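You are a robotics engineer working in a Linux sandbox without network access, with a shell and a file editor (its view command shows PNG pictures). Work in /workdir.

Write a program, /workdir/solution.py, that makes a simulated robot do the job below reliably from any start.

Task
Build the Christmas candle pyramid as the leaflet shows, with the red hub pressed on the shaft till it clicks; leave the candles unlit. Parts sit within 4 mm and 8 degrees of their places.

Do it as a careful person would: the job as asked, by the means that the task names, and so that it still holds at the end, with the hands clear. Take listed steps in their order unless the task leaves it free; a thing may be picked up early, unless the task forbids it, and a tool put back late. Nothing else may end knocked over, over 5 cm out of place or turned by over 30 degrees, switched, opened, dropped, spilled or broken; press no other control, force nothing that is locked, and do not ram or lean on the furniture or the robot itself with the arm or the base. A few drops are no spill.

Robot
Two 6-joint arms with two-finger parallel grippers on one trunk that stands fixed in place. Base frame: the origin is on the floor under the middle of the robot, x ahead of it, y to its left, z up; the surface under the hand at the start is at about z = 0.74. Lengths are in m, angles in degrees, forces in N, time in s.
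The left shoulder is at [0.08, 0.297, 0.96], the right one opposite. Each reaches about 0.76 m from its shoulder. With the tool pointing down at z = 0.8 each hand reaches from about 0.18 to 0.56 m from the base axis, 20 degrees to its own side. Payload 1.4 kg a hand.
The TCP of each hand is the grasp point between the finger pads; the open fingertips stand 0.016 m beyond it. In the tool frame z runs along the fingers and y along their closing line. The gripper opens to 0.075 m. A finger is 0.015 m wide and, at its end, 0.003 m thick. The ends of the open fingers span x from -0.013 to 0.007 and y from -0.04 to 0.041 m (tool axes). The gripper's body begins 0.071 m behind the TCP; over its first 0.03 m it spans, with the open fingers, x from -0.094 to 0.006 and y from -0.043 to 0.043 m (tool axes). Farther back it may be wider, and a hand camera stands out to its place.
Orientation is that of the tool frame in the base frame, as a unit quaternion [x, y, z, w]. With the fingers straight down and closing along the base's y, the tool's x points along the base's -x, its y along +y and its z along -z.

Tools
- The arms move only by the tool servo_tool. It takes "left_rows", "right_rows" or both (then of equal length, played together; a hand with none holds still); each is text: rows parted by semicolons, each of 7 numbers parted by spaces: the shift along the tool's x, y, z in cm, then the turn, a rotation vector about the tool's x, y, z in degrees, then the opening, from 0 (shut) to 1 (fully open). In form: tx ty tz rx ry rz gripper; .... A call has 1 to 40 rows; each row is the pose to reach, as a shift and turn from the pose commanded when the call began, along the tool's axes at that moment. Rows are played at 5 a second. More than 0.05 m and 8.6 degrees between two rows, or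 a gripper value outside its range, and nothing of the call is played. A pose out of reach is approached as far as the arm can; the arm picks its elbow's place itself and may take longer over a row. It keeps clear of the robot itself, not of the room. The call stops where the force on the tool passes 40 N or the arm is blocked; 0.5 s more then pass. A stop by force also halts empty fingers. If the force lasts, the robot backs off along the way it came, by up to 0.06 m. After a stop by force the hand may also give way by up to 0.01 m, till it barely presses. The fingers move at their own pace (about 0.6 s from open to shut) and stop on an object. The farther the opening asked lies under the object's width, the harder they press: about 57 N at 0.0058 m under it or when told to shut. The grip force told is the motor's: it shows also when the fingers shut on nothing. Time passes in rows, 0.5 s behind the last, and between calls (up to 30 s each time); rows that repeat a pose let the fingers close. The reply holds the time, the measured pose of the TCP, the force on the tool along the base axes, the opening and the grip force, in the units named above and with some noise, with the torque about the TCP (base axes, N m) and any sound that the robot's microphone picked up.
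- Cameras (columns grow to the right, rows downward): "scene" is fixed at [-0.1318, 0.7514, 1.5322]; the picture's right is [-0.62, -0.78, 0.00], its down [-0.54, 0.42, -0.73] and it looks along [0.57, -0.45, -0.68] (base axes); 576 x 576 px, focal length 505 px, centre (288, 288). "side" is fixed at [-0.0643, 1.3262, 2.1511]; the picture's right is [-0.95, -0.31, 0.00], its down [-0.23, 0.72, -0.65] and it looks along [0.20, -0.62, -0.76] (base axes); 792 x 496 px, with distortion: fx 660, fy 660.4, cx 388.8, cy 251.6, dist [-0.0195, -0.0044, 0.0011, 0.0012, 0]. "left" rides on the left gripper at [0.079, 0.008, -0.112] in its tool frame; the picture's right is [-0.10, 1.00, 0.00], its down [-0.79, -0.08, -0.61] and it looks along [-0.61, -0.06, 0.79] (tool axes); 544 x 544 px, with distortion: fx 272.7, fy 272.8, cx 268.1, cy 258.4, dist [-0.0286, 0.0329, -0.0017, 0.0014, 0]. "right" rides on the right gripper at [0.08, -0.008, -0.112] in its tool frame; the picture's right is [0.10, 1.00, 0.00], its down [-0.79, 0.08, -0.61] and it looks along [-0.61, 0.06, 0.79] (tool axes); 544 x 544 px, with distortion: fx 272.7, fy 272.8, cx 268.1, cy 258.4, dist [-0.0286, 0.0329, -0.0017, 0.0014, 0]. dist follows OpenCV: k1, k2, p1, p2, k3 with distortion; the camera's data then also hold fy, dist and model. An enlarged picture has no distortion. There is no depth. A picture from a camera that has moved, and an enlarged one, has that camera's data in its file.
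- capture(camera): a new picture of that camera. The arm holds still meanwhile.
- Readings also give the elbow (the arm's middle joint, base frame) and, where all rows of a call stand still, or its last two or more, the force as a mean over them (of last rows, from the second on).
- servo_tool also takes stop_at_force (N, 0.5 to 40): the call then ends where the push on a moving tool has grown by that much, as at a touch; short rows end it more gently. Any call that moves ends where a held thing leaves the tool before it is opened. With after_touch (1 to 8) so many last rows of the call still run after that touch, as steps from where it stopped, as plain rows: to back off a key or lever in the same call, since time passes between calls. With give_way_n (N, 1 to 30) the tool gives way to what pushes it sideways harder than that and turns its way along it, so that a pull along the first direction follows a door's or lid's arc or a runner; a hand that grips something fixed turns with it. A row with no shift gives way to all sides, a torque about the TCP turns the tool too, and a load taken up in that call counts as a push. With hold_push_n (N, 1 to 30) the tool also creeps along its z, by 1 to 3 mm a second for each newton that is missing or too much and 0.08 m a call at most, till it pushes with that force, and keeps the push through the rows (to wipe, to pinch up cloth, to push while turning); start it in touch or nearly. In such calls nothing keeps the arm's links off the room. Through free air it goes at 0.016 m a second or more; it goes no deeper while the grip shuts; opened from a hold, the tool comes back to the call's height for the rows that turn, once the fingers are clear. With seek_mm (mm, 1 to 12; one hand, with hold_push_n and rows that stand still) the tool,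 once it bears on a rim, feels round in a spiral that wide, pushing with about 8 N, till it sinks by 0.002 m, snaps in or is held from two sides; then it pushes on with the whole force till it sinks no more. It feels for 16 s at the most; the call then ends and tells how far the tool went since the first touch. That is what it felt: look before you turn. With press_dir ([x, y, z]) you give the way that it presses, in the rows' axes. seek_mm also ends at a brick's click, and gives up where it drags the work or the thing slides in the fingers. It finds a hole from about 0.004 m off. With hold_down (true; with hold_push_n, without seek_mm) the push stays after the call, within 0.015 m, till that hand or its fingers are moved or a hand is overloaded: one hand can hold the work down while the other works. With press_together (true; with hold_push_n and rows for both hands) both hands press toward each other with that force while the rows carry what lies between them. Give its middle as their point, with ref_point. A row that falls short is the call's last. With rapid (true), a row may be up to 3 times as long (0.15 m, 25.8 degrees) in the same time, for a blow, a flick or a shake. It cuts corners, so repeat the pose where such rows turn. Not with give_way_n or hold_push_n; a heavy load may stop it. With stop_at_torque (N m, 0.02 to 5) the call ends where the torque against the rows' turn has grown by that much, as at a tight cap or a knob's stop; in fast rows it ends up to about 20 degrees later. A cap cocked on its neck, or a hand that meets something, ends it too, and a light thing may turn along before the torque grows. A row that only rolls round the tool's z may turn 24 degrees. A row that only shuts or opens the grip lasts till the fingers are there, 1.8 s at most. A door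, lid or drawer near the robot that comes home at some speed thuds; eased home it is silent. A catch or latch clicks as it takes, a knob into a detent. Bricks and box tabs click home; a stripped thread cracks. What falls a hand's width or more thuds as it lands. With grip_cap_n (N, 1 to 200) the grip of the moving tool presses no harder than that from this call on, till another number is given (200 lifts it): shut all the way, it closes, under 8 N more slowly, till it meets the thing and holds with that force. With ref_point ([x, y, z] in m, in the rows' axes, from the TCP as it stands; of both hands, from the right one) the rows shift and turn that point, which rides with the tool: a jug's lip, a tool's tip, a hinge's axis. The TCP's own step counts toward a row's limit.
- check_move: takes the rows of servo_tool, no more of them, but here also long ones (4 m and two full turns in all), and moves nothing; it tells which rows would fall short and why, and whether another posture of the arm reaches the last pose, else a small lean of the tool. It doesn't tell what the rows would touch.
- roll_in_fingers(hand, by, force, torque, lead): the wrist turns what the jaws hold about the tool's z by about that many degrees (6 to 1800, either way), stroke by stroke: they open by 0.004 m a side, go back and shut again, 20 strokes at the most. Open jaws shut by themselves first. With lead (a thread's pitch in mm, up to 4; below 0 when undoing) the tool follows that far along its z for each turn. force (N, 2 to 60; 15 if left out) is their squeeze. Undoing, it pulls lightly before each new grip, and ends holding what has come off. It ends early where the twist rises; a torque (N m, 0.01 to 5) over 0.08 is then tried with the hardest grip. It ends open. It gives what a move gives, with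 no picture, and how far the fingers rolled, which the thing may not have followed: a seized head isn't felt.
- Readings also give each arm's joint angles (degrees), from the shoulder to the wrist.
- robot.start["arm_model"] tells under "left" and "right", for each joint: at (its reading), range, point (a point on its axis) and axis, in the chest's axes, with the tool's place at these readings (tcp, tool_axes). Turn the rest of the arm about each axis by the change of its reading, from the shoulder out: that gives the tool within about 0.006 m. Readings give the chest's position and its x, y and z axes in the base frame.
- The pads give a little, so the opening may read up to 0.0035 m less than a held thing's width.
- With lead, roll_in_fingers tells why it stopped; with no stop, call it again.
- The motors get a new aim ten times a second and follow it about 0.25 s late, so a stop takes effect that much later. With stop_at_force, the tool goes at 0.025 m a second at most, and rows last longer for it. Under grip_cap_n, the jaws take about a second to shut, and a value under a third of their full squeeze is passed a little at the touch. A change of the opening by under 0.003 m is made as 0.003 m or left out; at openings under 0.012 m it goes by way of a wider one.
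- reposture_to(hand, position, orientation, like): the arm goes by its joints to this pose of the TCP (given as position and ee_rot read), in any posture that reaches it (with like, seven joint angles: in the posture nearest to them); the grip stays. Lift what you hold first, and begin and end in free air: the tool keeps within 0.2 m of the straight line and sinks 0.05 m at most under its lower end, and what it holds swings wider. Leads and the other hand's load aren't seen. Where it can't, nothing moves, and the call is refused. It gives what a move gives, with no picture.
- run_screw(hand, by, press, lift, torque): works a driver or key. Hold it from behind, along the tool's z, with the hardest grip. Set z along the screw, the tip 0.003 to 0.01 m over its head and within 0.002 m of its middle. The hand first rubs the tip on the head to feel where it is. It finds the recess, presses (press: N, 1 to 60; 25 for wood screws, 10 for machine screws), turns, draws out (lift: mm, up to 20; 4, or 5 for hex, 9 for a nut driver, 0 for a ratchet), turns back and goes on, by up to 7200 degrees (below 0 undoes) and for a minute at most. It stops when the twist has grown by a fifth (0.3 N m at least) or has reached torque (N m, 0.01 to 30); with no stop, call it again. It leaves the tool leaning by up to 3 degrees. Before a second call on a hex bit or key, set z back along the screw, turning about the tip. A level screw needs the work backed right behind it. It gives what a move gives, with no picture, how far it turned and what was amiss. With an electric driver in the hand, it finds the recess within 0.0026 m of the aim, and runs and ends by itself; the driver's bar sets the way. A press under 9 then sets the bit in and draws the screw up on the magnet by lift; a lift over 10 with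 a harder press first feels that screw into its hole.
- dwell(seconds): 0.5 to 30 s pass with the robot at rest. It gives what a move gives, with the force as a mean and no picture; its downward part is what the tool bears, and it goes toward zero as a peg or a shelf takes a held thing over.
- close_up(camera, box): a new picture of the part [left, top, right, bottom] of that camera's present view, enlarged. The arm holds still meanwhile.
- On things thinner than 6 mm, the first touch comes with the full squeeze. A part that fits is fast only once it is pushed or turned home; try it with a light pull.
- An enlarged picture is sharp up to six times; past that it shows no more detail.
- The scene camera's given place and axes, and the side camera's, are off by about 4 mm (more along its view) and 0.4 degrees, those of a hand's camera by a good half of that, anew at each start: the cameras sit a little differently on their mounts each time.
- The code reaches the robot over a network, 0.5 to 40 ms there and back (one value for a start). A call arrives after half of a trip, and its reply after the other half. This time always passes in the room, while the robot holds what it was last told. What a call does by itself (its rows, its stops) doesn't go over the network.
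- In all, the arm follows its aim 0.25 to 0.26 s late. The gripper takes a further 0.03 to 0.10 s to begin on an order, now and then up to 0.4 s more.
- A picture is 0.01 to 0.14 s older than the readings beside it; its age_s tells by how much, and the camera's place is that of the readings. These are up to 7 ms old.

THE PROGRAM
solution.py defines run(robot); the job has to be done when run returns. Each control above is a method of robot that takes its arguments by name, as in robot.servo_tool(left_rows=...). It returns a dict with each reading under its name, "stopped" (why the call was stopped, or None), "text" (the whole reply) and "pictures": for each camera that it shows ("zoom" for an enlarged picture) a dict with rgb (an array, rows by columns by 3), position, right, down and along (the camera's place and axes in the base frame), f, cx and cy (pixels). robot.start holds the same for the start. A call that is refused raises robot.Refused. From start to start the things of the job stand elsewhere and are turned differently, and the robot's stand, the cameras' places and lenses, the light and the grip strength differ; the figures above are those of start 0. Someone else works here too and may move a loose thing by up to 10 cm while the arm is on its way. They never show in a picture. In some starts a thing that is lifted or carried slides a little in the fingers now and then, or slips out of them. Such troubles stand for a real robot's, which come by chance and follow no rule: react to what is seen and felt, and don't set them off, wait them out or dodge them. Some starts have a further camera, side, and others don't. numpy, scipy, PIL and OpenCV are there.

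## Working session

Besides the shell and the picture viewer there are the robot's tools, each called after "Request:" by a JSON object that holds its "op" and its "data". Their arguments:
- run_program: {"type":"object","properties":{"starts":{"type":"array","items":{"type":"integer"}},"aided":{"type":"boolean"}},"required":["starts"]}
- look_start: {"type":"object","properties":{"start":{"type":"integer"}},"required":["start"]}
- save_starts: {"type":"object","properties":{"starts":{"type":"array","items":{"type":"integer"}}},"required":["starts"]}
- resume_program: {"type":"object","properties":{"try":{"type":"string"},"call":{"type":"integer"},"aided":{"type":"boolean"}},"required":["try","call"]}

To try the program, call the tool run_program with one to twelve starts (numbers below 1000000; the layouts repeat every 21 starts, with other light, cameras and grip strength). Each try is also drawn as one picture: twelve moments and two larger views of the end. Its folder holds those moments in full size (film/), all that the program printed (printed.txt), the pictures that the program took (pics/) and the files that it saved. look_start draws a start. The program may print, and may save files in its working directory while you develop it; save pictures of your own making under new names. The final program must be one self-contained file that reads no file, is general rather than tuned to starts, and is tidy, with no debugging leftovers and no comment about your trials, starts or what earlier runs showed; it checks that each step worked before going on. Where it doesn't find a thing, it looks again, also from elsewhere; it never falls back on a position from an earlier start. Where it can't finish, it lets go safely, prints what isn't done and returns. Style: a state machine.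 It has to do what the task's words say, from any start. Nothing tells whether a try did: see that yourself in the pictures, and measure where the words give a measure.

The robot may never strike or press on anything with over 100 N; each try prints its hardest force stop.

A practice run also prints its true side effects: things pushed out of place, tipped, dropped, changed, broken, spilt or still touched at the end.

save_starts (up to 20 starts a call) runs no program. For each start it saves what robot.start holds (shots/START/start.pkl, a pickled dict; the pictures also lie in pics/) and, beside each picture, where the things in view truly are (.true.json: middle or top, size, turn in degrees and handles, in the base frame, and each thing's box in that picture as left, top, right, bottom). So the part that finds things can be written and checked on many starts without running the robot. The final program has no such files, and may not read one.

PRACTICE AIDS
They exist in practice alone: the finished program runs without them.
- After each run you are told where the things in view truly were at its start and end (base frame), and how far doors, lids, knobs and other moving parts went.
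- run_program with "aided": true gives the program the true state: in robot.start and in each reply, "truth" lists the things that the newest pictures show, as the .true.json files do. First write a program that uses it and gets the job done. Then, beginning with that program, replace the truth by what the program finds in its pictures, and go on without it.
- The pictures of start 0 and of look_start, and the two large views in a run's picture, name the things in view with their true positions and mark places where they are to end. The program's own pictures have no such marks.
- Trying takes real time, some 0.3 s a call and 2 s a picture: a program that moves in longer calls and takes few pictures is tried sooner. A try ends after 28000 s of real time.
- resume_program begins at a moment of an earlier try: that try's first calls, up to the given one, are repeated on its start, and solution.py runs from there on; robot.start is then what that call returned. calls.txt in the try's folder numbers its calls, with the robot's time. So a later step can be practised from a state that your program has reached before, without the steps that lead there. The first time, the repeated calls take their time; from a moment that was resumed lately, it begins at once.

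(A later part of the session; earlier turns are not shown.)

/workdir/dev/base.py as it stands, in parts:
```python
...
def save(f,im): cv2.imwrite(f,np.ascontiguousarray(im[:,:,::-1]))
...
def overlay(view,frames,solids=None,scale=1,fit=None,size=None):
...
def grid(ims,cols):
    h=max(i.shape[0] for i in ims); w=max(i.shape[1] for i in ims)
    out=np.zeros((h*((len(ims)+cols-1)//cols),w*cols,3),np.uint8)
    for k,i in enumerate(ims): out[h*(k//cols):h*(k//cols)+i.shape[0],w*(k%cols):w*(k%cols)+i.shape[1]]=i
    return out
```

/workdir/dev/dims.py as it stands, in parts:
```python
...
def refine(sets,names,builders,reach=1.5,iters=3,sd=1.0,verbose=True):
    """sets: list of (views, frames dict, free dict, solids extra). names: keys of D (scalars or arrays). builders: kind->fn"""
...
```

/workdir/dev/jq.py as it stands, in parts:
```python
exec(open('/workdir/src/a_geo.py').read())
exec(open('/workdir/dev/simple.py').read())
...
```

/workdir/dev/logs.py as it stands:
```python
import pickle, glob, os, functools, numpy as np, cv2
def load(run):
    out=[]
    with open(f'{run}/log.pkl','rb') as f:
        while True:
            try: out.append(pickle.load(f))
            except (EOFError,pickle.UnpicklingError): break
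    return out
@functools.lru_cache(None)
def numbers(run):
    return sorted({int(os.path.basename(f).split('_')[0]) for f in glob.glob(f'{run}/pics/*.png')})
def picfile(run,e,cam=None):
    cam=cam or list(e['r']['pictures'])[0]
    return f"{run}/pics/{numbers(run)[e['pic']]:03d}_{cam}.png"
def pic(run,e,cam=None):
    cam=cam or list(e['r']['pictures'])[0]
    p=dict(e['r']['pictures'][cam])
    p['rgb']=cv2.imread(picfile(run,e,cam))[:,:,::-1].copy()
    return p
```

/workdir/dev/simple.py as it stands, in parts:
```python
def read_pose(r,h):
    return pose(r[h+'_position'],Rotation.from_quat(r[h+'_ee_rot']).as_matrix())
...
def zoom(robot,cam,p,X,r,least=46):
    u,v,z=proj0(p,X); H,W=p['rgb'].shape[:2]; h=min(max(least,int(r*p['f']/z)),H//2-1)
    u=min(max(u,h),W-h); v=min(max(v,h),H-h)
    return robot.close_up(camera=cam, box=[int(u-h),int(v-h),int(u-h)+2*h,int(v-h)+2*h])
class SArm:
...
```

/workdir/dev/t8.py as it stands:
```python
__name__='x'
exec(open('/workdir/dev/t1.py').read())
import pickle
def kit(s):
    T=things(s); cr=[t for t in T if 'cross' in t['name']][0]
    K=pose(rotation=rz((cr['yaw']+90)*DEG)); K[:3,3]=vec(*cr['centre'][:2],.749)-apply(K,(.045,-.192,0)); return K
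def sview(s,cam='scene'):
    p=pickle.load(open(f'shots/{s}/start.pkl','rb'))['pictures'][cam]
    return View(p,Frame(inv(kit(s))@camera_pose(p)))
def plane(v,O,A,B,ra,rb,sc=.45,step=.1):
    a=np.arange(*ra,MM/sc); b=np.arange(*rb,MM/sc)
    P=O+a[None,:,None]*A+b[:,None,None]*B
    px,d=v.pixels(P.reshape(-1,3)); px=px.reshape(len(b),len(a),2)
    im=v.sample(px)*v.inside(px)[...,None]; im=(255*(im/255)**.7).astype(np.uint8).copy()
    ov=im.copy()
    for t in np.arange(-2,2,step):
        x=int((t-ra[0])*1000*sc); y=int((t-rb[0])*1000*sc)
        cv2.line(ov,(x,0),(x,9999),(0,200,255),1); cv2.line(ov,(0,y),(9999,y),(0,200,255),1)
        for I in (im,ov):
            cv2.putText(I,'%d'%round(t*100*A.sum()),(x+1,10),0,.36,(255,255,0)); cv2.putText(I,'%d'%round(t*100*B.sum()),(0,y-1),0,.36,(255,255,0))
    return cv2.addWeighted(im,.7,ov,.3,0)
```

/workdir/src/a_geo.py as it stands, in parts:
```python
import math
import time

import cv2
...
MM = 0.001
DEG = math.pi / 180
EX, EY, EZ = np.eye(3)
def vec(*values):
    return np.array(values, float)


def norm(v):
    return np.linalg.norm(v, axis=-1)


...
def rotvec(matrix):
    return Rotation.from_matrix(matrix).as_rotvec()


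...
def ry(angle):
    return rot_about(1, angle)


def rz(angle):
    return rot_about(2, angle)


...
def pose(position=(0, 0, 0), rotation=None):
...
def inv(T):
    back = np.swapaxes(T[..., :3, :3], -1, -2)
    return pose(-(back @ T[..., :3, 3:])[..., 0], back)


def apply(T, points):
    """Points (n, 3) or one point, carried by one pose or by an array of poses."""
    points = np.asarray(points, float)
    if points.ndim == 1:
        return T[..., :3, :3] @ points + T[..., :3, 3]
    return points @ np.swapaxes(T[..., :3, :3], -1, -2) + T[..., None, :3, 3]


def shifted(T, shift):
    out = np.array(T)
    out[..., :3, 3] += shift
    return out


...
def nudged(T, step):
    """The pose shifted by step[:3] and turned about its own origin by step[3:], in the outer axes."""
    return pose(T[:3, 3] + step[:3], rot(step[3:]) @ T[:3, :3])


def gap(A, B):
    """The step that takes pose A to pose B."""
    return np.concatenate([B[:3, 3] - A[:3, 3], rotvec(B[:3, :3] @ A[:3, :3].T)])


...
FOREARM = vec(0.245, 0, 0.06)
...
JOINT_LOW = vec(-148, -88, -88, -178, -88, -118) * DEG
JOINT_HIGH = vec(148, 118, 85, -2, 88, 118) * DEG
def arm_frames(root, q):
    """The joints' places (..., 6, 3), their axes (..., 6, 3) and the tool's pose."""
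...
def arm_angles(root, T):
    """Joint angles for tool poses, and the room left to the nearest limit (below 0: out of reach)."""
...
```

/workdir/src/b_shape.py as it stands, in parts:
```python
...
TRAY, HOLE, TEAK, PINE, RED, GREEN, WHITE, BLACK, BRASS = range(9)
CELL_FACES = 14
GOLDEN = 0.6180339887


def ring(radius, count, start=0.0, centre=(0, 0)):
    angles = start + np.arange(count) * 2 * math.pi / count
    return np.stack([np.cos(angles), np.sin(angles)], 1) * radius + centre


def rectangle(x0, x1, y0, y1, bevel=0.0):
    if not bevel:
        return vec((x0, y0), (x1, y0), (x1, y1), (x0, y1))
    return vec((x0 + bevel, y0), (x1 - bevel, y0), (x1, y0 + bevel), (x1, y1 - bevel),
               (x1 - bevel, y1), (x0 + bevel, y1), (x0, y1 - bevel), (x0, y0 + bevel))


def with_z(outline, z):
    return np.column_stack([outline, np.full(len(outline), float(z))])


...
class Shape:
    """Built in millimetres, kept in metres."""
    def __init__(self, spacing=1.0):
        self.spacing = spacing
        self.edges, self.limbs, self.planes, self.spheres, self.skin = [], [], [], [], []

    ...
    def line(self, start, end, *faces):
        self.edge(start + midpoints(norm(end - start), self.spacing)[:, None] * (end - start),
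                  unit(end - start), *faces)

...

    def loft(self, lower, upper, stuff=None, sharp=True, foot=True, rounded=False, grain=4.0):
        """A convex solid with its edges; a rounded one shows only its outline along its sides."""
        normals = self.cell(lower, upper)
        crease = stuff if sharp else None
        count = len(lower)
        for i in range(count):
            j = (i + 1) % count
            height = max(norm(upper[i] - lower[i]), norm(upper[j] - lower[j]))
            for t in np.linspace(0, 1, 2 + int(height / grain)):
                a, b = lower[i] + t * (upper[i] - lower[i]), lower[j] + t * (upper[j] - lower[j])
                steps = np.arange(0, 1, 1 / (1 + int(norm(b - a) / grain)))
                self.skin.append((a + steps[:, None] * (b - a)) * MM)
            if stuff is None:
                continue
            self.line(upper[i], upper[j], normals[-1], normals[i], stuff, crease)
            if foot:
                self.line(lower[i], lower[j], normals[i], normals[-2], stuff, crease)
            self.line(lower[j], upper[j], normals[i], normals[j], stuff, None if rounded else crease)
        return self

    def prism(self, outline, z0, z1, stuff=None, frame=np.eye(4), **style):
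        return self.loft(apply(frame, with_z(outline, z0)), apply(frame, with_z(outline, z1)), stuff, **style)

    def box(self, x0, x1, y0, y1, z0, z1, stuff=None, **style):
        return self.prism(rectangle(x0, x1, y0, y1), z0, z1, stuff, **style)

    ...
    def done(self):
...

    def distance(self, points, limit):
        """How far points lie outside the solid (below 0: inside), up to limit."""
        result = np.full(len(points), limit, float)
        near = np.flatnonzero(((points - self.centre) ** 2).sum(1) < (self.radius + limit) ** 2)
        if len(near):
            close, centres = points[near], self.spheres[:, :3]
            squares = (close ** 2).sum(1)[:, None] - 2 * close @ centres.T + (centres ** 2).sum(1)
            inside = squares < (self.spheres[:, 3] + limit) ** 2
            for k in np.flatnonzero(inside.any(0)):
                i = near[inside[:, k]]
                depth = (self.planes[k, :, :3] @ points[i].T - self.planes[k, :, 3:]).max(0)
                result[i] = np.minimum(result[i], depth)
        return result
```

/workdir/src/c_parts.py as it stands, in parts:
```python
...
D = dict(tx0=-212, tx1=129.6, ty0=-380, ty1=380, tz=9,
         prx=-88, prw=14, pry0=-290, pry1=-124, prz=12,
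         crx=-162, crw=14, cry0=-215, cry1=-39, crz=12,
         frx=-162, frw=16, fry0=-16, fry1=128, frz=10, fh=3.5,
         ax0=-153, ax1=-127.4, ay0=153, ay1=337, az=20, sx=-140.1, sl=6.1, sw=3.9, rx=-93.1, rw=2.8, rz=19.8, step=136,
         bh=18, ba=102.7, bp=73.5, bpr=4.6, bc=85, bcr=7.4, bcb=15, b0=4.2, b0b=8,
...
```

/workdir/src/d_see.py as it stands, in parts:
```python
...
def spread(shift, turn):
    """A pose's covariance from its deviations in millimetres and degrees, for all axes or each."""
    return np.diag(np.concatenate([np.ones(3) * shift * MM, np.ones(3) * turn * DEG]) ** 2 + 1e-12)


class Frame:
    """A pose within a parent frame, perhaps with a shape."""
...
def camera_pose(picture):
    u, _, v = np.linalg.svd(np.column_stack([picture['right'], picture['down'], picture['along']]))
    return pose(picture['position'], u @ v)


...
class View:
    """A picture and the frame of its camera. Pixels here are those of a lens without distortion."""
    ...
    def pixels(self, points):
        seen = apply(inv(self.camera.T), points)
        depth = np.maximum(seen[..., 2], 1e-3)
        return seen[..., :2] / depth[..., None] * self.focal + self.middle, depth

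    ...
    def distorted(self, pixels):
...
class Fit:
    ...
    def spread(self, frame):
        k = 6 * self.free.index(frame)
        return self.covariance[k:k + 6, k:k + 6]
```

View /workdir/tmp/a.png

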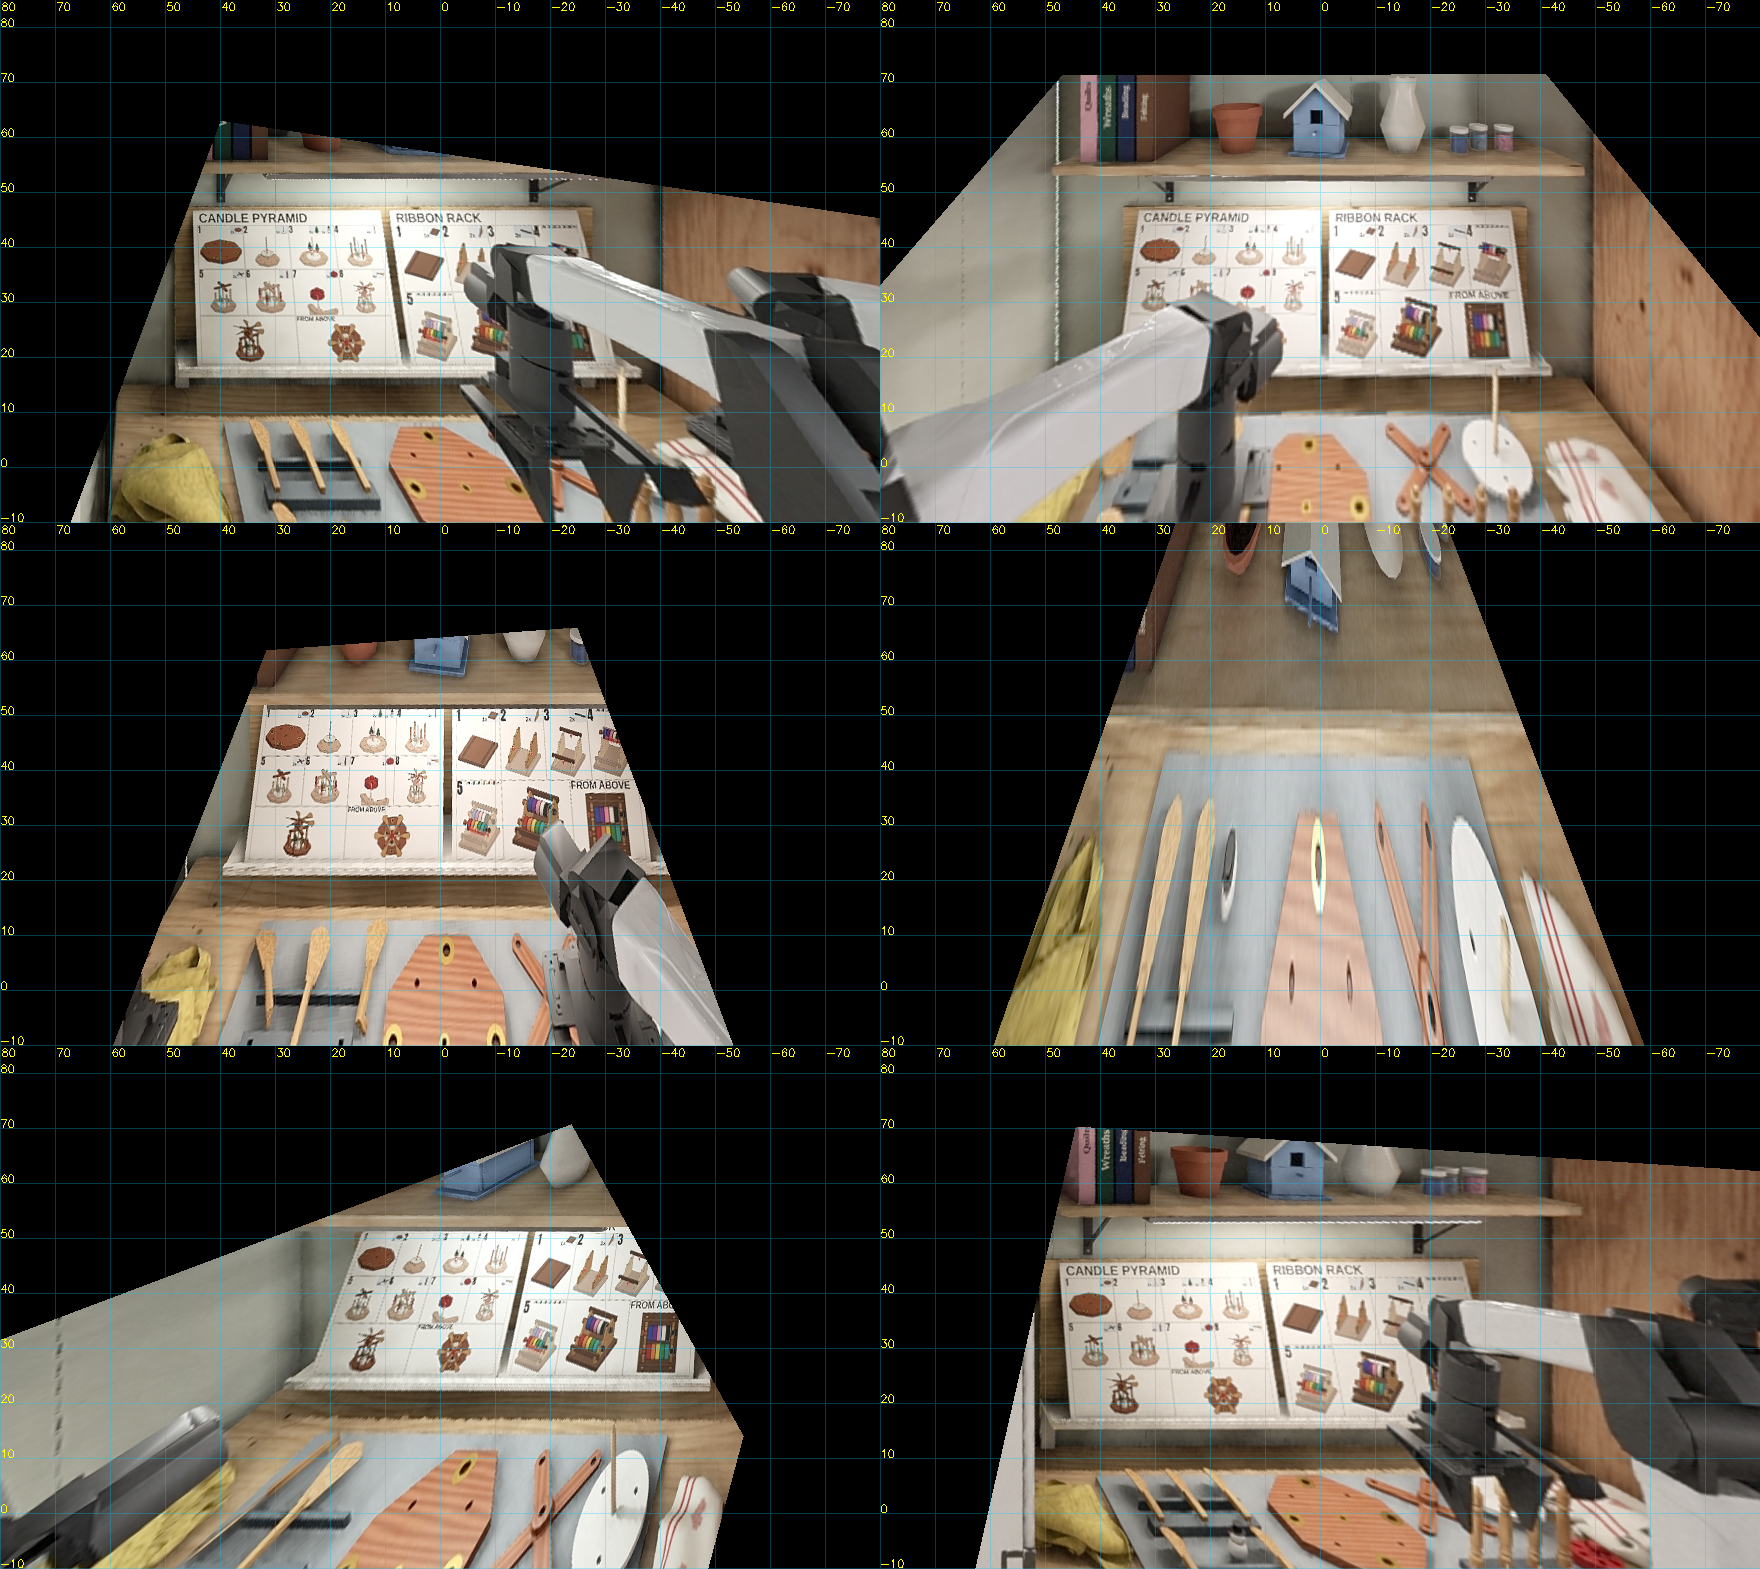

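```bash
cd /workdir; export OMP_NUM_THREADS=1 OPENBLAS_NUM_THREADS=1; cat >> src/c_parts.py <<'EOF'


D.update(fz=np.array([16., 0, -20, -40, -52, -63]), fx0=np.array([-6., -18, -35, -55, -72, -97]), fx1=np.array([7., 7, 7, 7, 7, 7]),
         fy0=np.array([0., .4, .8, 1.2, 1.5, 1.8]), fy1=np.array([3., 4.8, 10.3, 19.5, 25, 28.5]))


def finger_shape(side=1):
    """The finger on the +y side (or its mirror image), from where its pad is."""
    d = D
    s = Shape(1.5)
    cuts = [with_z(rectangle(x0, x1, *sorted((side * y0, side * y1))), z)
            for z, x0, x1, y0, y1 in zip(d['fz'], d['fx0'], d['fx1'], d['fy0'], d['fy1'])]
    for upper, lower in zip(cuts, cuts[1:]):
        s.loft(lower, upper, BLACK, sharp=False, foot=False, lid=upper is cuts[0])
    return s.done()
EOF
python3 - <<'EOF'
import re
s=open('/workdir/src/b_shape.py').read()
s=s.replace("def loft(self, lower, upper, stuff=None, sharp=True, foot=True, rounded=False, grain=4.0):","def loft(self, lower, upper, stuff=None, sharp=True, foot=True, lid=True, rounded=False, grain=4.0):")
s=s.replace("            self.line(upper[i], upper[j], normals[-1], normals[i], stuff, crease)\n","            if lid:\n                self.line(upper[i], upper[j], normals[-1], normals[i], stuff, crease)\n")
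open('/workdir/src/b_shape.py','w').write(s)
EOF
cat > dev/t9.py <<'EOF'
exec(open('/workdir/dev/t8.py').read()); exec(open('/workdir/dev/dims.py').read())
body=Shape().box(-94,6,-43,43,-91,-71).box(-97,7,-3,66,-71,-63).done()
sets=[]
B=dict(fa=lambda:finger_shape(1),fb=lambda:finger_shape(-1)); sa,sb=B['fa'](),B['fb']()
for s in range(0,40,2):
    st=pickle.load(open(f'shots/{s}/start.pkl','rb'))
    for h in ('left','right'):
        p=st['pictures'][h]; M=inv(read_pose(st,h))@camera_pose(p); cam=Frame(M); V=View(p,cam); w=st[h+'_gripper_width']
        F=dict(fa=Frame(pose((0,.0375,0)),None,sa),fb=Frame(pose((0,-.0375,0)),None,sb)); bd=Frame(pose(),None,body); bd.blur=1.5*MM
        f=Fit([V],list(F.values()),list(F.values())+[bd],{cam:spread(2,.25)},(4,2.5,1.5)); cam.M=M; cam.w=w; cam.h=h
        cam.fit=cam.local; cam.local=M
        sets.append(([V],F,{cam:spread(2,.25)},[bd]))
import sys
def run(n):
    for S in sets: pass
    return refine(sets,['fx0','fx1','fy0','fy1',('fz',(0,))],B,reach=n,iters=3,sd=1.5)
sd=run(3); 
print({k:D[k] for k in ('fz','fx0','fx1','fy0','fy1')})
sd=refine(sets,['fx0','fx1','fy0','fy1',('fz',(0,))],B,reach=1.2,iters=3,sd=1)
print({k:D[k] for k in ('fz','fx0','fx1','fy0','fy1')})
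for h in ('left','right'):
    G=np.array([gap(S[0][0].camera.M,S[0][0].camera.local) for S in sets if S[0][0].camera.h==h])/np.r_[[MM]*3,[DEG]*3]; print(h,G.mean(0),G.std(0))
print([S[0][0].camera.w for S in sets[:10]])
ims=[]
for V,F,free,ex in sets[:4]:
    f=Fit(V,list(F.values()),list(F.values())+ex,free,(1.2,)); ims.append(overlay(V[0],None,fit=f,scale=2)[380:860,100:1000])
save('tmp/a.png',grid(ims,2))
EOF
python3 dev/t9.py | grep -v '^ *[01]\.\|^support'
```

```text
{'fz': array([ 14.76,   0.  , -20.  , -40.  , -52.  , -63.  ]), 'fx0': array([ -5.58, -17.78, -34.89, -54.68, -72.  , -97.  ]), 'fx1': array([5.74, 5.93, 7.54, 6.28, 7.27, 5.69]), 'fy0': array([ 0.18, -0.04,  1.02,  2.61,  1.5 ,  1.8 ]), 'fy1': array([ 2.98,  4.96,  8.61, 18.88, 22.25, 28.33])}
{'fz': array([ 14.36,   0.  , -20.  , -40.  , -52.  , -63.  ]), 'fx0': array([ -5.27, -17.67, -34.85, -54.62, -72.  , -97.  ]), 'fx1': array([5.7 , 5.25, 8.26, 6.03, 8.17, 5.2 ]), 'fy0': array([ 0.05, -0.02,  1.01,  2.6 ,  1.5 ,  1.8 ]), 'fy1': array([ 2.93,  5.53,  7.58, 18.99, 21.22, 28.26])}
left [-0.1  -0.04 -0.54  0.04  0.01 -0.02] [2.22 1.52 2.82 0.13 0.06 0.08]
right [ 0.18 -0.56  0.48  0.03 -0.    0.  ] [2.43 1.44 2.46 0.12 0.08 0.08]
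[0.075, 0.075, 0.075, 0.075, 0.075, 0.075, 0.0751, 0.0751, 0.0751, 0.0751]
```

View /workdir/tmp/a.png

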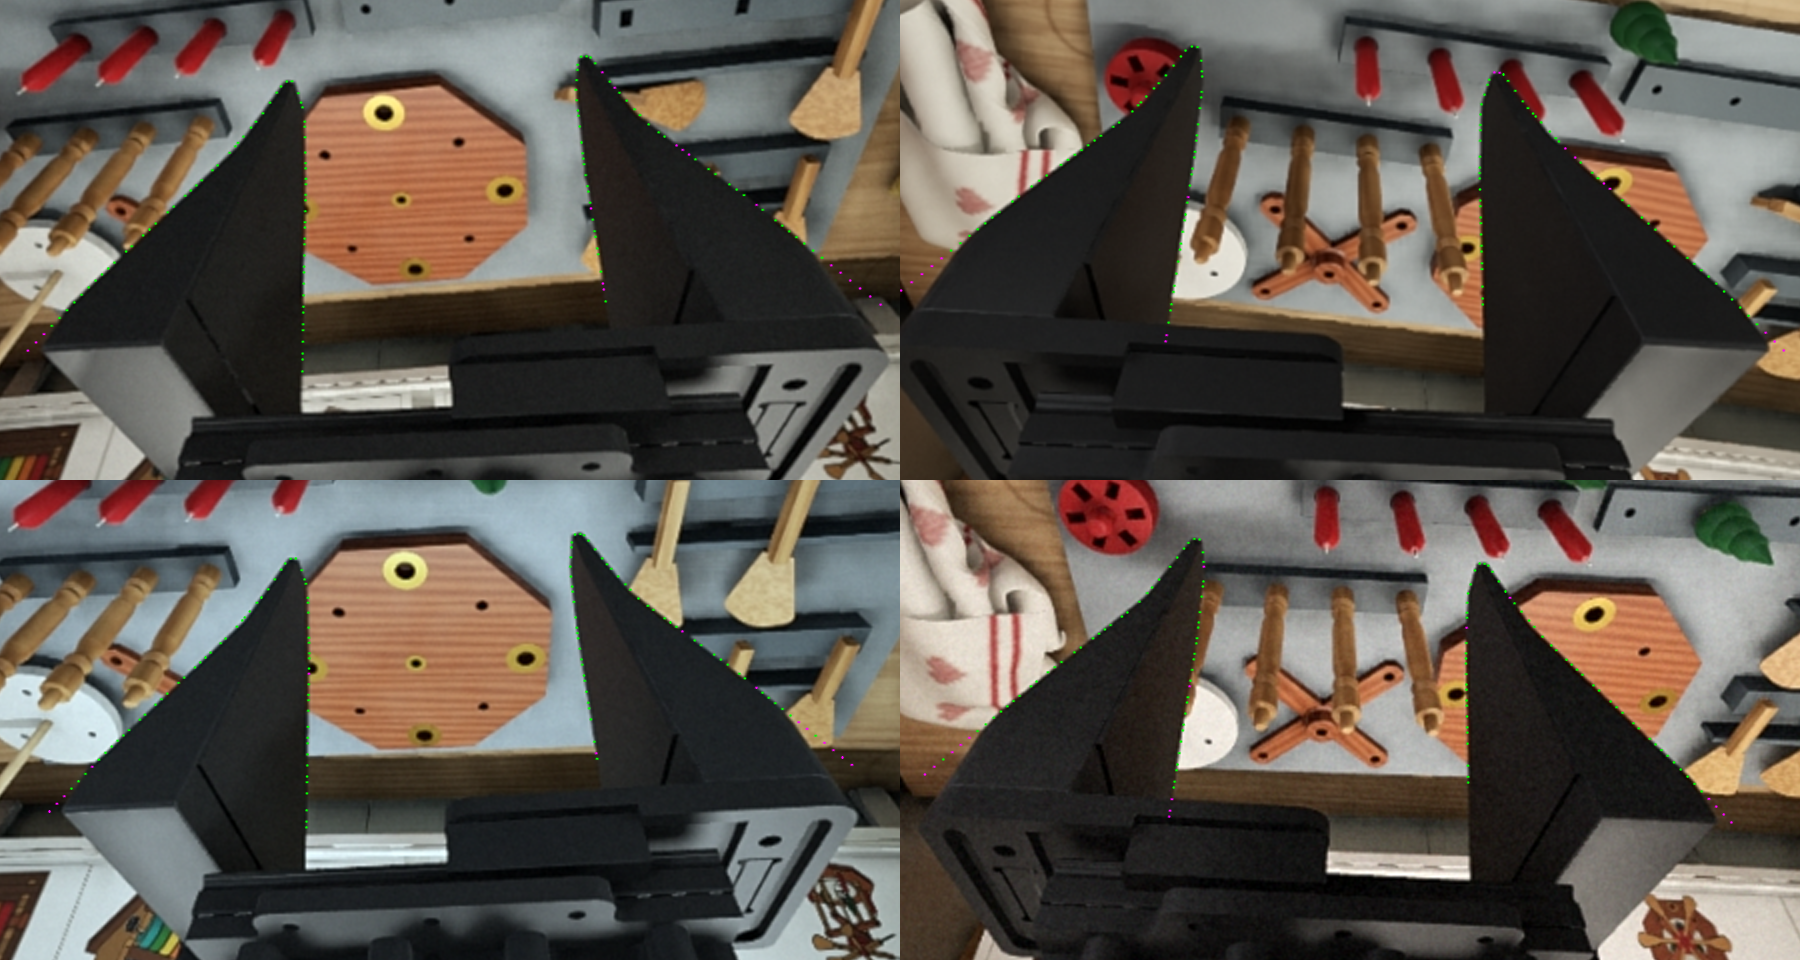

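```bash
cd /workdir; export OMP_NUM_THREADS=1 OPENBLAS_NUM_THREADS=1; python3 - <<'EOF'
s=open('/workdir/src/c_parts.py').read()
i=s.index("D.update(fz=")
j=s.index("def finger_shape")
s=s[:i]+"""D.update(fz=np.array([14.5, -13, -46, -63]), fx0=np.array([-5.5, -28, -61, -97]), fx1=6.0,
         fy0=np.array([0., .6, 1.6, 1.8]), fy1=np.array([2.9, 7, 21.5, 24.5]))


"""+s[j:]
s=s.replace("for z, x0, x1, y0, y1 in zip(d['fz'], d['fx0'], d['fx1'], d['fy0'], d['fy1'])]","for z, x0, x1, y0, y1 in zip(d['fz'], d['fx0'], [d['fx1']] * 4, d['fy0'], d['fy1'])]")
open('/workdir/src/c_parts.py','w').write(s)
s=open('/workdir/dev/t9.py').read()
s=s.replace("['fx0','fx1','fy0','fy1',('fz',(0,))]","['fx0','fy0','fy1','fz']").replace("{k:D[k] for k in ('fz','fx0','fx1','fy0','fy1')}","{k:D[k] for k in ('fz','fx0','fy0','fy1')}")
open('/workdir/dev/t9.py','w').write(s)
EOF
python3 dev/t9.py | grep -v '^ *[01]\.\|^support'
```

```text
{'fz': array([ 13.95, -12.26, -49.89, -63.56]), 'fx0': array([ -6.61, -29.64, -61.33, -97.  ]), 'fy0': array([-0.06,  0.75,  2.76,  1.8 ]), 'fy1': array([ 2.58,  7.17, 22.99, 24.56])}
{'fz': array([ 13.79, -12.12, -50.72, -63.78]), 'fx0': array([ -6.43, -30.53, -61.98, -97.  ]), 'fy0': array([-0.15,  0.94,  2.79,  1.8 ]), 'fy1': array([ 2.56,  7.11, 23.22, 24.49])}
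left [-0.38  0.39 -0.25  0.23  0.03 -0.02] [2.28 1.54 2.77 0.13 0.07 0.08]
right [-0.15 -1.    0.84 -0.17  0.03  0.01] [2.45 1.43 2.47 0.13 0.07 0.08]
[0.075, 0.075, 0.075, 0.075, 0.075, 0.075, 0.0751, 0.0751, 0.0751, 0.0751]
```

```bash
cd /workdir; python3 - <<'EOF'
s=open('/workdir/src/b_shape.py').read()
i=s.index("    def distance(self, points, limit):")
s=s[:i]+'''    def distance(self, points):
        """How far points lie outside the solid (below 0: inside), up to FAR, read from a grid."""
        if self.grid is None:
            self.step = max(1.0 * MM, np.prod(np.ptp(self.skin, axis=0) + 2 * FAR) ** (1 / 3) / 100)
            self.corner = np.float32(self.skin.min(0) - FAR - self.step)
            axes = [np.arange(low, high + FAR + 2 * self.step, self.step, dtype=np.float32)
                    for low, high in zip(self.corner, self.skin.max(0))]
            self.grid = np.full([len(axis) for axis in axes], FAR, np.float32)
            for planes, sphere in zip(np.float32(self.planes), self.spheres):
                window = tuple(slice(*np.searchsorted(axis, (c - sphere[3] - FAR, c + sphere[3] + FAR)))
                               for axis, c in zip(axes, sphere))
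                x, y, z = np.ix_(*(axis[part] for axis, part in zip(axes, window)))
                depth = functools.reduce(np.maximum, (a * x + b * y + (c * z - d) for a, b, c, d in planes))
                self.grid[window] = np.minimum(self.grid[window], depth)
            self.grid[[0, -1]] = self.grid[:, [0, -1]] = self.grid[:, :, [0, -1]] = FAR
        index = ((points - self.corner) * np.float32(1 / self.step) + np.float32(0.5)).astype(np.int32)
        return self.grid.take(np.ravel_multi_index(np.moveaxis(index, -1, 0), self.grid.shape, mode='clip'))
'''
s=s.replace("GOLDEN = 0.6180339887\n","GOLDEN = 0.6180339887\nFAR = 20 * MM\n")
s=s.replace("        self.spacing = spacing\n","        self.spacing, self.grid = spacing, None\n")
open('/workdir/src/b_shape.py','w').write(s)
s=open('/workdir/src/a_geo.py').read()
s=s.replace("import math\nimport time\n","import functools\nimport itertools\nimport math\nimport time\n")
open('/workdir/src/a_geo.py','w').write(s)
s=open('/workdir/src/c_parts.py').read()
i=s.index("D.update(fz=")
s=s[:i]+'''def finger_shape(side):
    """The finger on the tool's +y or -y side, measured from its pad."""
    s = Shape(1.5)
    cuts = [with_z(rectangle(back, 6, *sorted((side * inner, side * outer))), z) for z, back, inner, outer in
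            ((14.5, -6.4, 0, 2.7), (-12, -30, 0.9, 7.1), (-50, -64, 2.7, 23.2), (-63.5, -97, 2.7, 24.5))]
    for upper, lower in zip(cuts, cuts[1:]):
        s.loft(lower, upper, BLACK, sharp=False, foot=False, lid=upper is cuts[0], grain=3)
    s.box(-97, 7, *sorted((side * -8, side * 25)), -72, -63.5, grain=6)
    return s.done()


def palm_shape():
    """The gripper's body and motor."""
    s = Shape().box(-95, 7, -44, 44, -92, -64, grain=7).box(-95, -70, -16, 16, -112, -92, grain=7)
    return s.prism(ring(30, 12, 0, (-44, 0)), -196, -92, grain=9).done()


def camera_shape():
    """The hand camera on its stalk, in the tool's axes but from the lens."""
    s = Shape().box(-98, 0, -6, 6, -18, -6, grain=6)
    return s.box(-12, 12, -14, 14, -26, 1, frame=pose(rotation=ry(-38 * DEG))).done()
'''
open('/workdir/src/c_parts.py','w').write(s)
EOF
cat > src/f_arm.py <<'EOF'


# ---------------------------------------------------------------------------------------------
# An arm. Its readings are off by some millimetres and degrees, so a Kalman filter learns from
# the hand camera where it stands, and each joint's offset, sag and play.
# ---------------------------------------------------------------------------------------------

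FULL_OPENING = 75 * MM
STAND, OFFSET, SAG, PLAY, STRAY, DRIFT = (slice(a, b) for a, b in
                                          ((0, 6), (6, 12), (12, 18), (18, 24), (24, 30), (30, 33)))
ARM_DOUBT = np.concatenate([vec(15, 15, 5) * MM, vec(0.6, 0.8, 2.5) * DEG, vec(0.5, 1.5, 1.5, 2.5, 2.5, 2.5) * DEG,
                            vec(0, 0.15, 0.2, 0.8, 1.0, 0.5) * DEG, vec(0.07, 0.02, 0.02, 0.04, 0.06, 0.06) * DEG,
                            vec(0.06, 0.05, 0.08, 0.12, 0.15, 0.15) * DEG, vec(0.6, 0.6, 0.6) * MM])
SLACK = vec(0.13, 0.1, 0.1, 0.1, 0.1, 0.1) * DEG
FRICTION_LAG = vec(0.1, 0.3, 0.35, 0.3, 0.2, 0.25) * DEG
LINK_RADII = vec(42, 45, 48, 42, 40, 40, 40, 46, 41) * MM


class Blocked(Exception):
    """A move ended before its goal."""


def link_balls(root, q):
    """Centres of the balls of LINK_RADII that cover the arm from its shoulder to its wrist."""
    points, axes, _ = arm_frames(root, q)
    shoulder, elbow, knuckle, wrist = (points[..., k, :] for k in (1, 2, 3, 4))
    fore = rz(q[..., 0]) @ ry(q[..., 1] + q[..., 2])
    return np.stack([(shoulder + elbow) / 2, (shoulder + 3 * elbow) / 4, elbow]
                    + [elbow + fore @ (FOREARM * (share, 0, 0.95)) for share in (0.2, 0.4, 0.6, 0.8)]
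                    + [knuckle, wrist + axes[..., 4, :] * 0.068], -2)


class Arm:
    def __init__(self, robot, side):
        self.robot, self.side = robot, side
        self.root = vec(0.06, 0.3 if side == 'left' else -0.3, 0.96)
        self.stand = pose()
        self.state, self.covariance = np.zeros(len(ARM_DOUBT)), np.diag(ARM_DOUBT ** 2)
        self.state[PLAY][0] = SLACK[0]
        self.command = self.read_pose(robot.start)
        self.reading = arm_angles(self.root, self.command)[0]
        self.play, self.lag = np.zeros(6), np.zeros(6)
        self.mount = inv(self.command) @ camera_pose(robot.start['pictures'][side])
        self.lens = robot.start['pictures'][side]
        self.hand = Frame(pose(), None, palm_shape())
        self.camera = Frame(self.mount, self.hand)
        self.stalk = Frame(pose(self.mount[:3, 3]), self.hand, camera_shape())
        self.fingers = [Frame(pose(), self.hand, finger_shape(sign)) for sign in (1, -1)]
        for frame in self.solids():
            frame.blur = 1.5 * MM
        self.grip, self.held = 1.0, None
        self.take_in(robot.start)

    def solids(self):
        return [self.hand, self.stalk] + self.fingers

    def read_pose(self, reply):
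        return pose(reply[self.side + '_position'], Rotation.from_quat(reply[self.side + '_ee_rot']).as_matrix())

    # ----- from readings to the world and back

    def footing(self, state=None):
        state = self.state if state is None else state
        return shifted(nudged(self.stand @ pose(self.root), state[STAND]), state[DRIFT])

    def errors(self, q, play, state):
        points, axes, T = arm_frames(np.zeros(3), q)
        weights = ((points[..., 2, :], 4, 1), (points[..., 3, :], 7, 2), (apply(T, (-0.035, 0, -0.11)), 9, 5))
        torque = sum((np.cross(at[..., None, :] - points, -EZ * weight) * axes).sum(-1) * (np.arange(6) <= last)
                     for at, weight, last in weights)
        return state[OFFSET] + state[STRAY] + state[SAG] * torque - state[PLAY] * play

    def true_pose(self, state):
        q = self.reading + self.errors(self.reading, self.play, state)
        return self.footing(state) @ arm_frames(np.zeros(3), q)[2]

    def angles(self, T):
        """The true joint angles for hand poses, and the room that is left to the joints' limits."""
        q, room = arm_angles(np.zeros(3), inv(self.footing()) @ T)
        told = q - self.state[OFFSET]
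        return q, np.minimum(room, np.minimum(told - JOINT_LOW, JOINT_HIGH - told).min(-1))

    def pose_at(self, q):
        return self.footing() @ arm_frames(np.zeros(3), q)[2]

    def balls_at(self, q):
        return apply(self.footing(), link_balls(np.zeros(3), q))

    @property
    def q(self):
        return self.angles(self.hand.T)[0]

    def moved_to(self, reading):
        step = reading - self.reading
        self.reading, self.play = reading, np.clip(self.play + step / SLACK, -1, 1)
        keep = np.ones(len(self.state))
        keep[STRAY] = np.exp(-np.abs(step) / (4 * DEG) - norm(step) / (40 * DEG))
        keep[DRIFT] = math.exp(-norm(step) / (25 * DEG))
        self.state = self.state * keep
        self.covariance = self.covariance * np.outer(keep, keep) + np.diag((1 - keep ** 2) * ARM_DOUBT ** 2)
        self.hand.local = self.true_pose(self.state)

    def take_in(self, reply):
        self.moved_to(arm_angles(self.root, self.read_pose(reply))[0])
        self.width = reply[self.side + '_gripper_width']
        self.force = self.stand[:3, :3] @ reply[self.side + '_contact_force']
        for finger, sign in zip(self.fingers, (1, -1)):
            finger.local = pose((0, sign * self.width / 2, 0))

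    def doubt(self):
        """The covariance of the hand's pose."""
        self.expected = self.true_pose(self.state)
        self.slopes = np.column_stack([gap(self.expected, self.true_pose(self.state + step)) / 1e-5
                                       for step in np.eye(len(self.state)) * 1e-5])
        return self.slopes @ self.covariance @ self.slopes.T + spread(0.15, 0.03)

    def learn(self, covariance):
        """Takes in a fit that began with doubt() and has left the hand with this covariance."""
        before = self.slopes @ self.covariance @ self.slopes.T + spread(0.15, 0.03)
        gain = self.covariance @ self.slopes.T @ np.linalg.inv(before)
        self.state = self.state + gain @ gap(self.expected, self.hand.local)
        self.covariance = self.covariance - gain @ (before - covariance) @ gain.T

    # ----- moving

    def send(self, readings, **options):
        """Plays poses, given as the joint readings that they should bring, in calls of 40 rows."""
        poses = arm_frames(self.root, np.array(readings))[2]
        for first in range(0, len(poses), 40):
            steps = inv(self.command) @ poses[first:first + 40]
            rows = np.column_stack([steps[:, :3, 3] * 100, rotvec(steps[:, :3, :3]) / DEG, np.full(len(steps), self.grip)])
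            text = ';'.join(' '.join('%.4f' % value for value in row) for row in rows)
            reply = self.robot.servo_tool(**{self.side + '_rows': text}, **options)
            self.command = self.read_pose(reply) if reply['stopped'] else self.command @ steps[-1]
            self.take_in(reply)
            if reply['stopped']:
                raise Blocked(reply['stopped'])
        return reply

    def aim(self):
        return arm_angles(self.root, self.command)[0]

    def follow(self, waypoints, speeds, **options):
        """Goes through true joint angles, each at its speed in metres a row, leading the friction."""
        readings, last, play = [self.aim()], self.q, self.play
        for q, speed in zip(waypoints, np.broadcast_to(speeds, len(waypoints))):
            play = np.clip(play + (q - last) / SLACK, -1, 1)
            goal = q - self.errors(q, play, self.state) + FRICTION_LAG * play + self.lag
            start, last = readings[-1], q
            for count in range(1, 400):
                stretch = start + (goal - start) * np.linspace(0, 1, count + 1)[:, None]
                poses = arm_frames(self.root, stretch)[2]
                steps = inv(poses[:-1]) @ poses[1:]
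                if max(norm(steps[:, :3, 3]).max() / speed, norm(rotvec(steps[:, :3, :3])).max() / (7.5 * DEG)) <= 1:
                    break
            readings += list(stretch[1:])
        self.goal = last
        return self.send(readings[1:], **options)

    def line(self, T, start=None):
        """Joint angles along the straight way to a pose."""
        start = self.hand.T if start is None else start
        step = gap(start, T)
        count = 1 + int(max(norm(step[:3]) / (20 * MM), norm(step[3:]) / (7 * DEG)))
        return self.angles(np.array([nudged(start, step * (k + 1) / count) for k in range(count)]))[0]

    def glide(self, T, speed=12 * MM, **options):
        return self.follow(self.line(T), speed, **options)

    def set_grip(self, opening):
        self.grip = float(np.clip(opening / FULL_OPENING, 0, 1))
        return self.send([self.aim()] * 2)

    # ----- pictures

    def snap(self, spot=None, radius=None):
        """A picture from the hand, or an enlarged one of what lies within radius of a spot."""
        if spot is None:
            picture = self.robot.capture(camera=self.side)['pictures'][self.side]
        else:
            whole = View(self.lens, self.camera)
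            pixel, depth = whole.pixels(spot)
            half = int(np.clip(radius * whole.focal[0] / depth, whole.size[0] / 12 + 1, whole.size.min() / 2 - 1))
            left, top = (int(v) for v in np.clip(whole.distorted(pixel) - half, 0, whole.size - 2 * half))
            box = [left, top, left + 2 * half, top + 2 * half]
            picture = self.robot.close_up(camera=self.side, box=box)['pictures']['zoom']
        self.moved_to(arm_angles(self.root, camera_pose(picture) @ inv(self.mount))[0])
        return View(picture, self.camera)
EOF
python3 - <<'EOF'
import sys; sys.path.insert(0,'/workdir/dev')
from logs import *
L=load('/workdir/runs/008_start9')
z=[e for e in L if e['name']=='close_up'][0]; i=L.index(z) if False else [k for k,e in enumerate(L) if e is z][0]
print(z['kw'],z['r']['pictures']); print(L[i-2]['r']['text'])
print([e for e in L if e['name']=='capture'][-1]['r']['pictures'])
EOF
```

```text
{'camera': 'left', 'box': [136, 100, 408, 372]} {'zoom': {'position': array([0.3759, 0.1491, 1.0001]), 'right': array([0.4773, 0.8784, 0.0242]), 'down': array([ 0.5326, -0.3111,  0.7871]), 'along': array([ 0.699 , -0.3628, -0.6163]), 'f': 541.3, 'cx': 264.9, 'cy': 315.6, 'age_s': 0.044}}
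time_s: 123.9
left_position: [0.4692, 0.1018, 0.9113]
left_ee_rot: [0.199, 0.972, -0.026, 0.121]
left_contact_force: [3.0, -1.7, 1.9]
left_mean force: [3.02, -1.65, 1.1]
left_wrist_torque: [0.0, 0.02, -0.04]
left_gripper_width: 0.075
left_grip_force: 0.0
left_joint angles: [25.8, 39.0, 0.0, 67.1, 59.7, 90.6, 2.6]
left_elbow: [0.2281, 0.2192, 1.1649]
right_position: [0.2791, -0.4193, 1.0]
right_ee_rot: [0.002, 1.0, 0.0, -0.001]
right_contact_force: [-0.7, -0.5, -1.1]
right_mean force: [0.06, 0.26, -0.09]
right_wrist_torque: [-0.03, 0.0, -0.01]
right_gripper_width: 0.075
right_grip_force: 0.1
right_joint angles: [-24.4, 3.8, 0.0, 96.1, 80.1, 90.0, -24.2]
right_elbow: [0.0941, -0.3161, 1.223]
left joints allow a turn about the tool's z of: [120.0, -120.0]
chest position: [-0.0001, 0.0, 0.96]
chest axes: [[1.0, 0.0, 0.0], [0.0, 1.0, 0.0], [0.0, 0.0, 1.0]]
head pan, tilt: [9.8, 64.1]
{'right': {'position': array([ 0.305 , -0.263 ,  1.1033]), 'right': array([0.2821, 0.9593, 0.0124]), 'down': array([ 0.7517, -0.2289,  0.6185]), 'along': array([ 0.5962, -0.1651, -0.7857]), 'f': 272.7, 'cx': 268.1, 'cy': 258.4, 'fy': 272.8, 'dist': array([-0.0286,  0.0329, -0.0017,  0.0014,  0.    ]), 'model': 'radial', 'age_s': 0.04}}
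```

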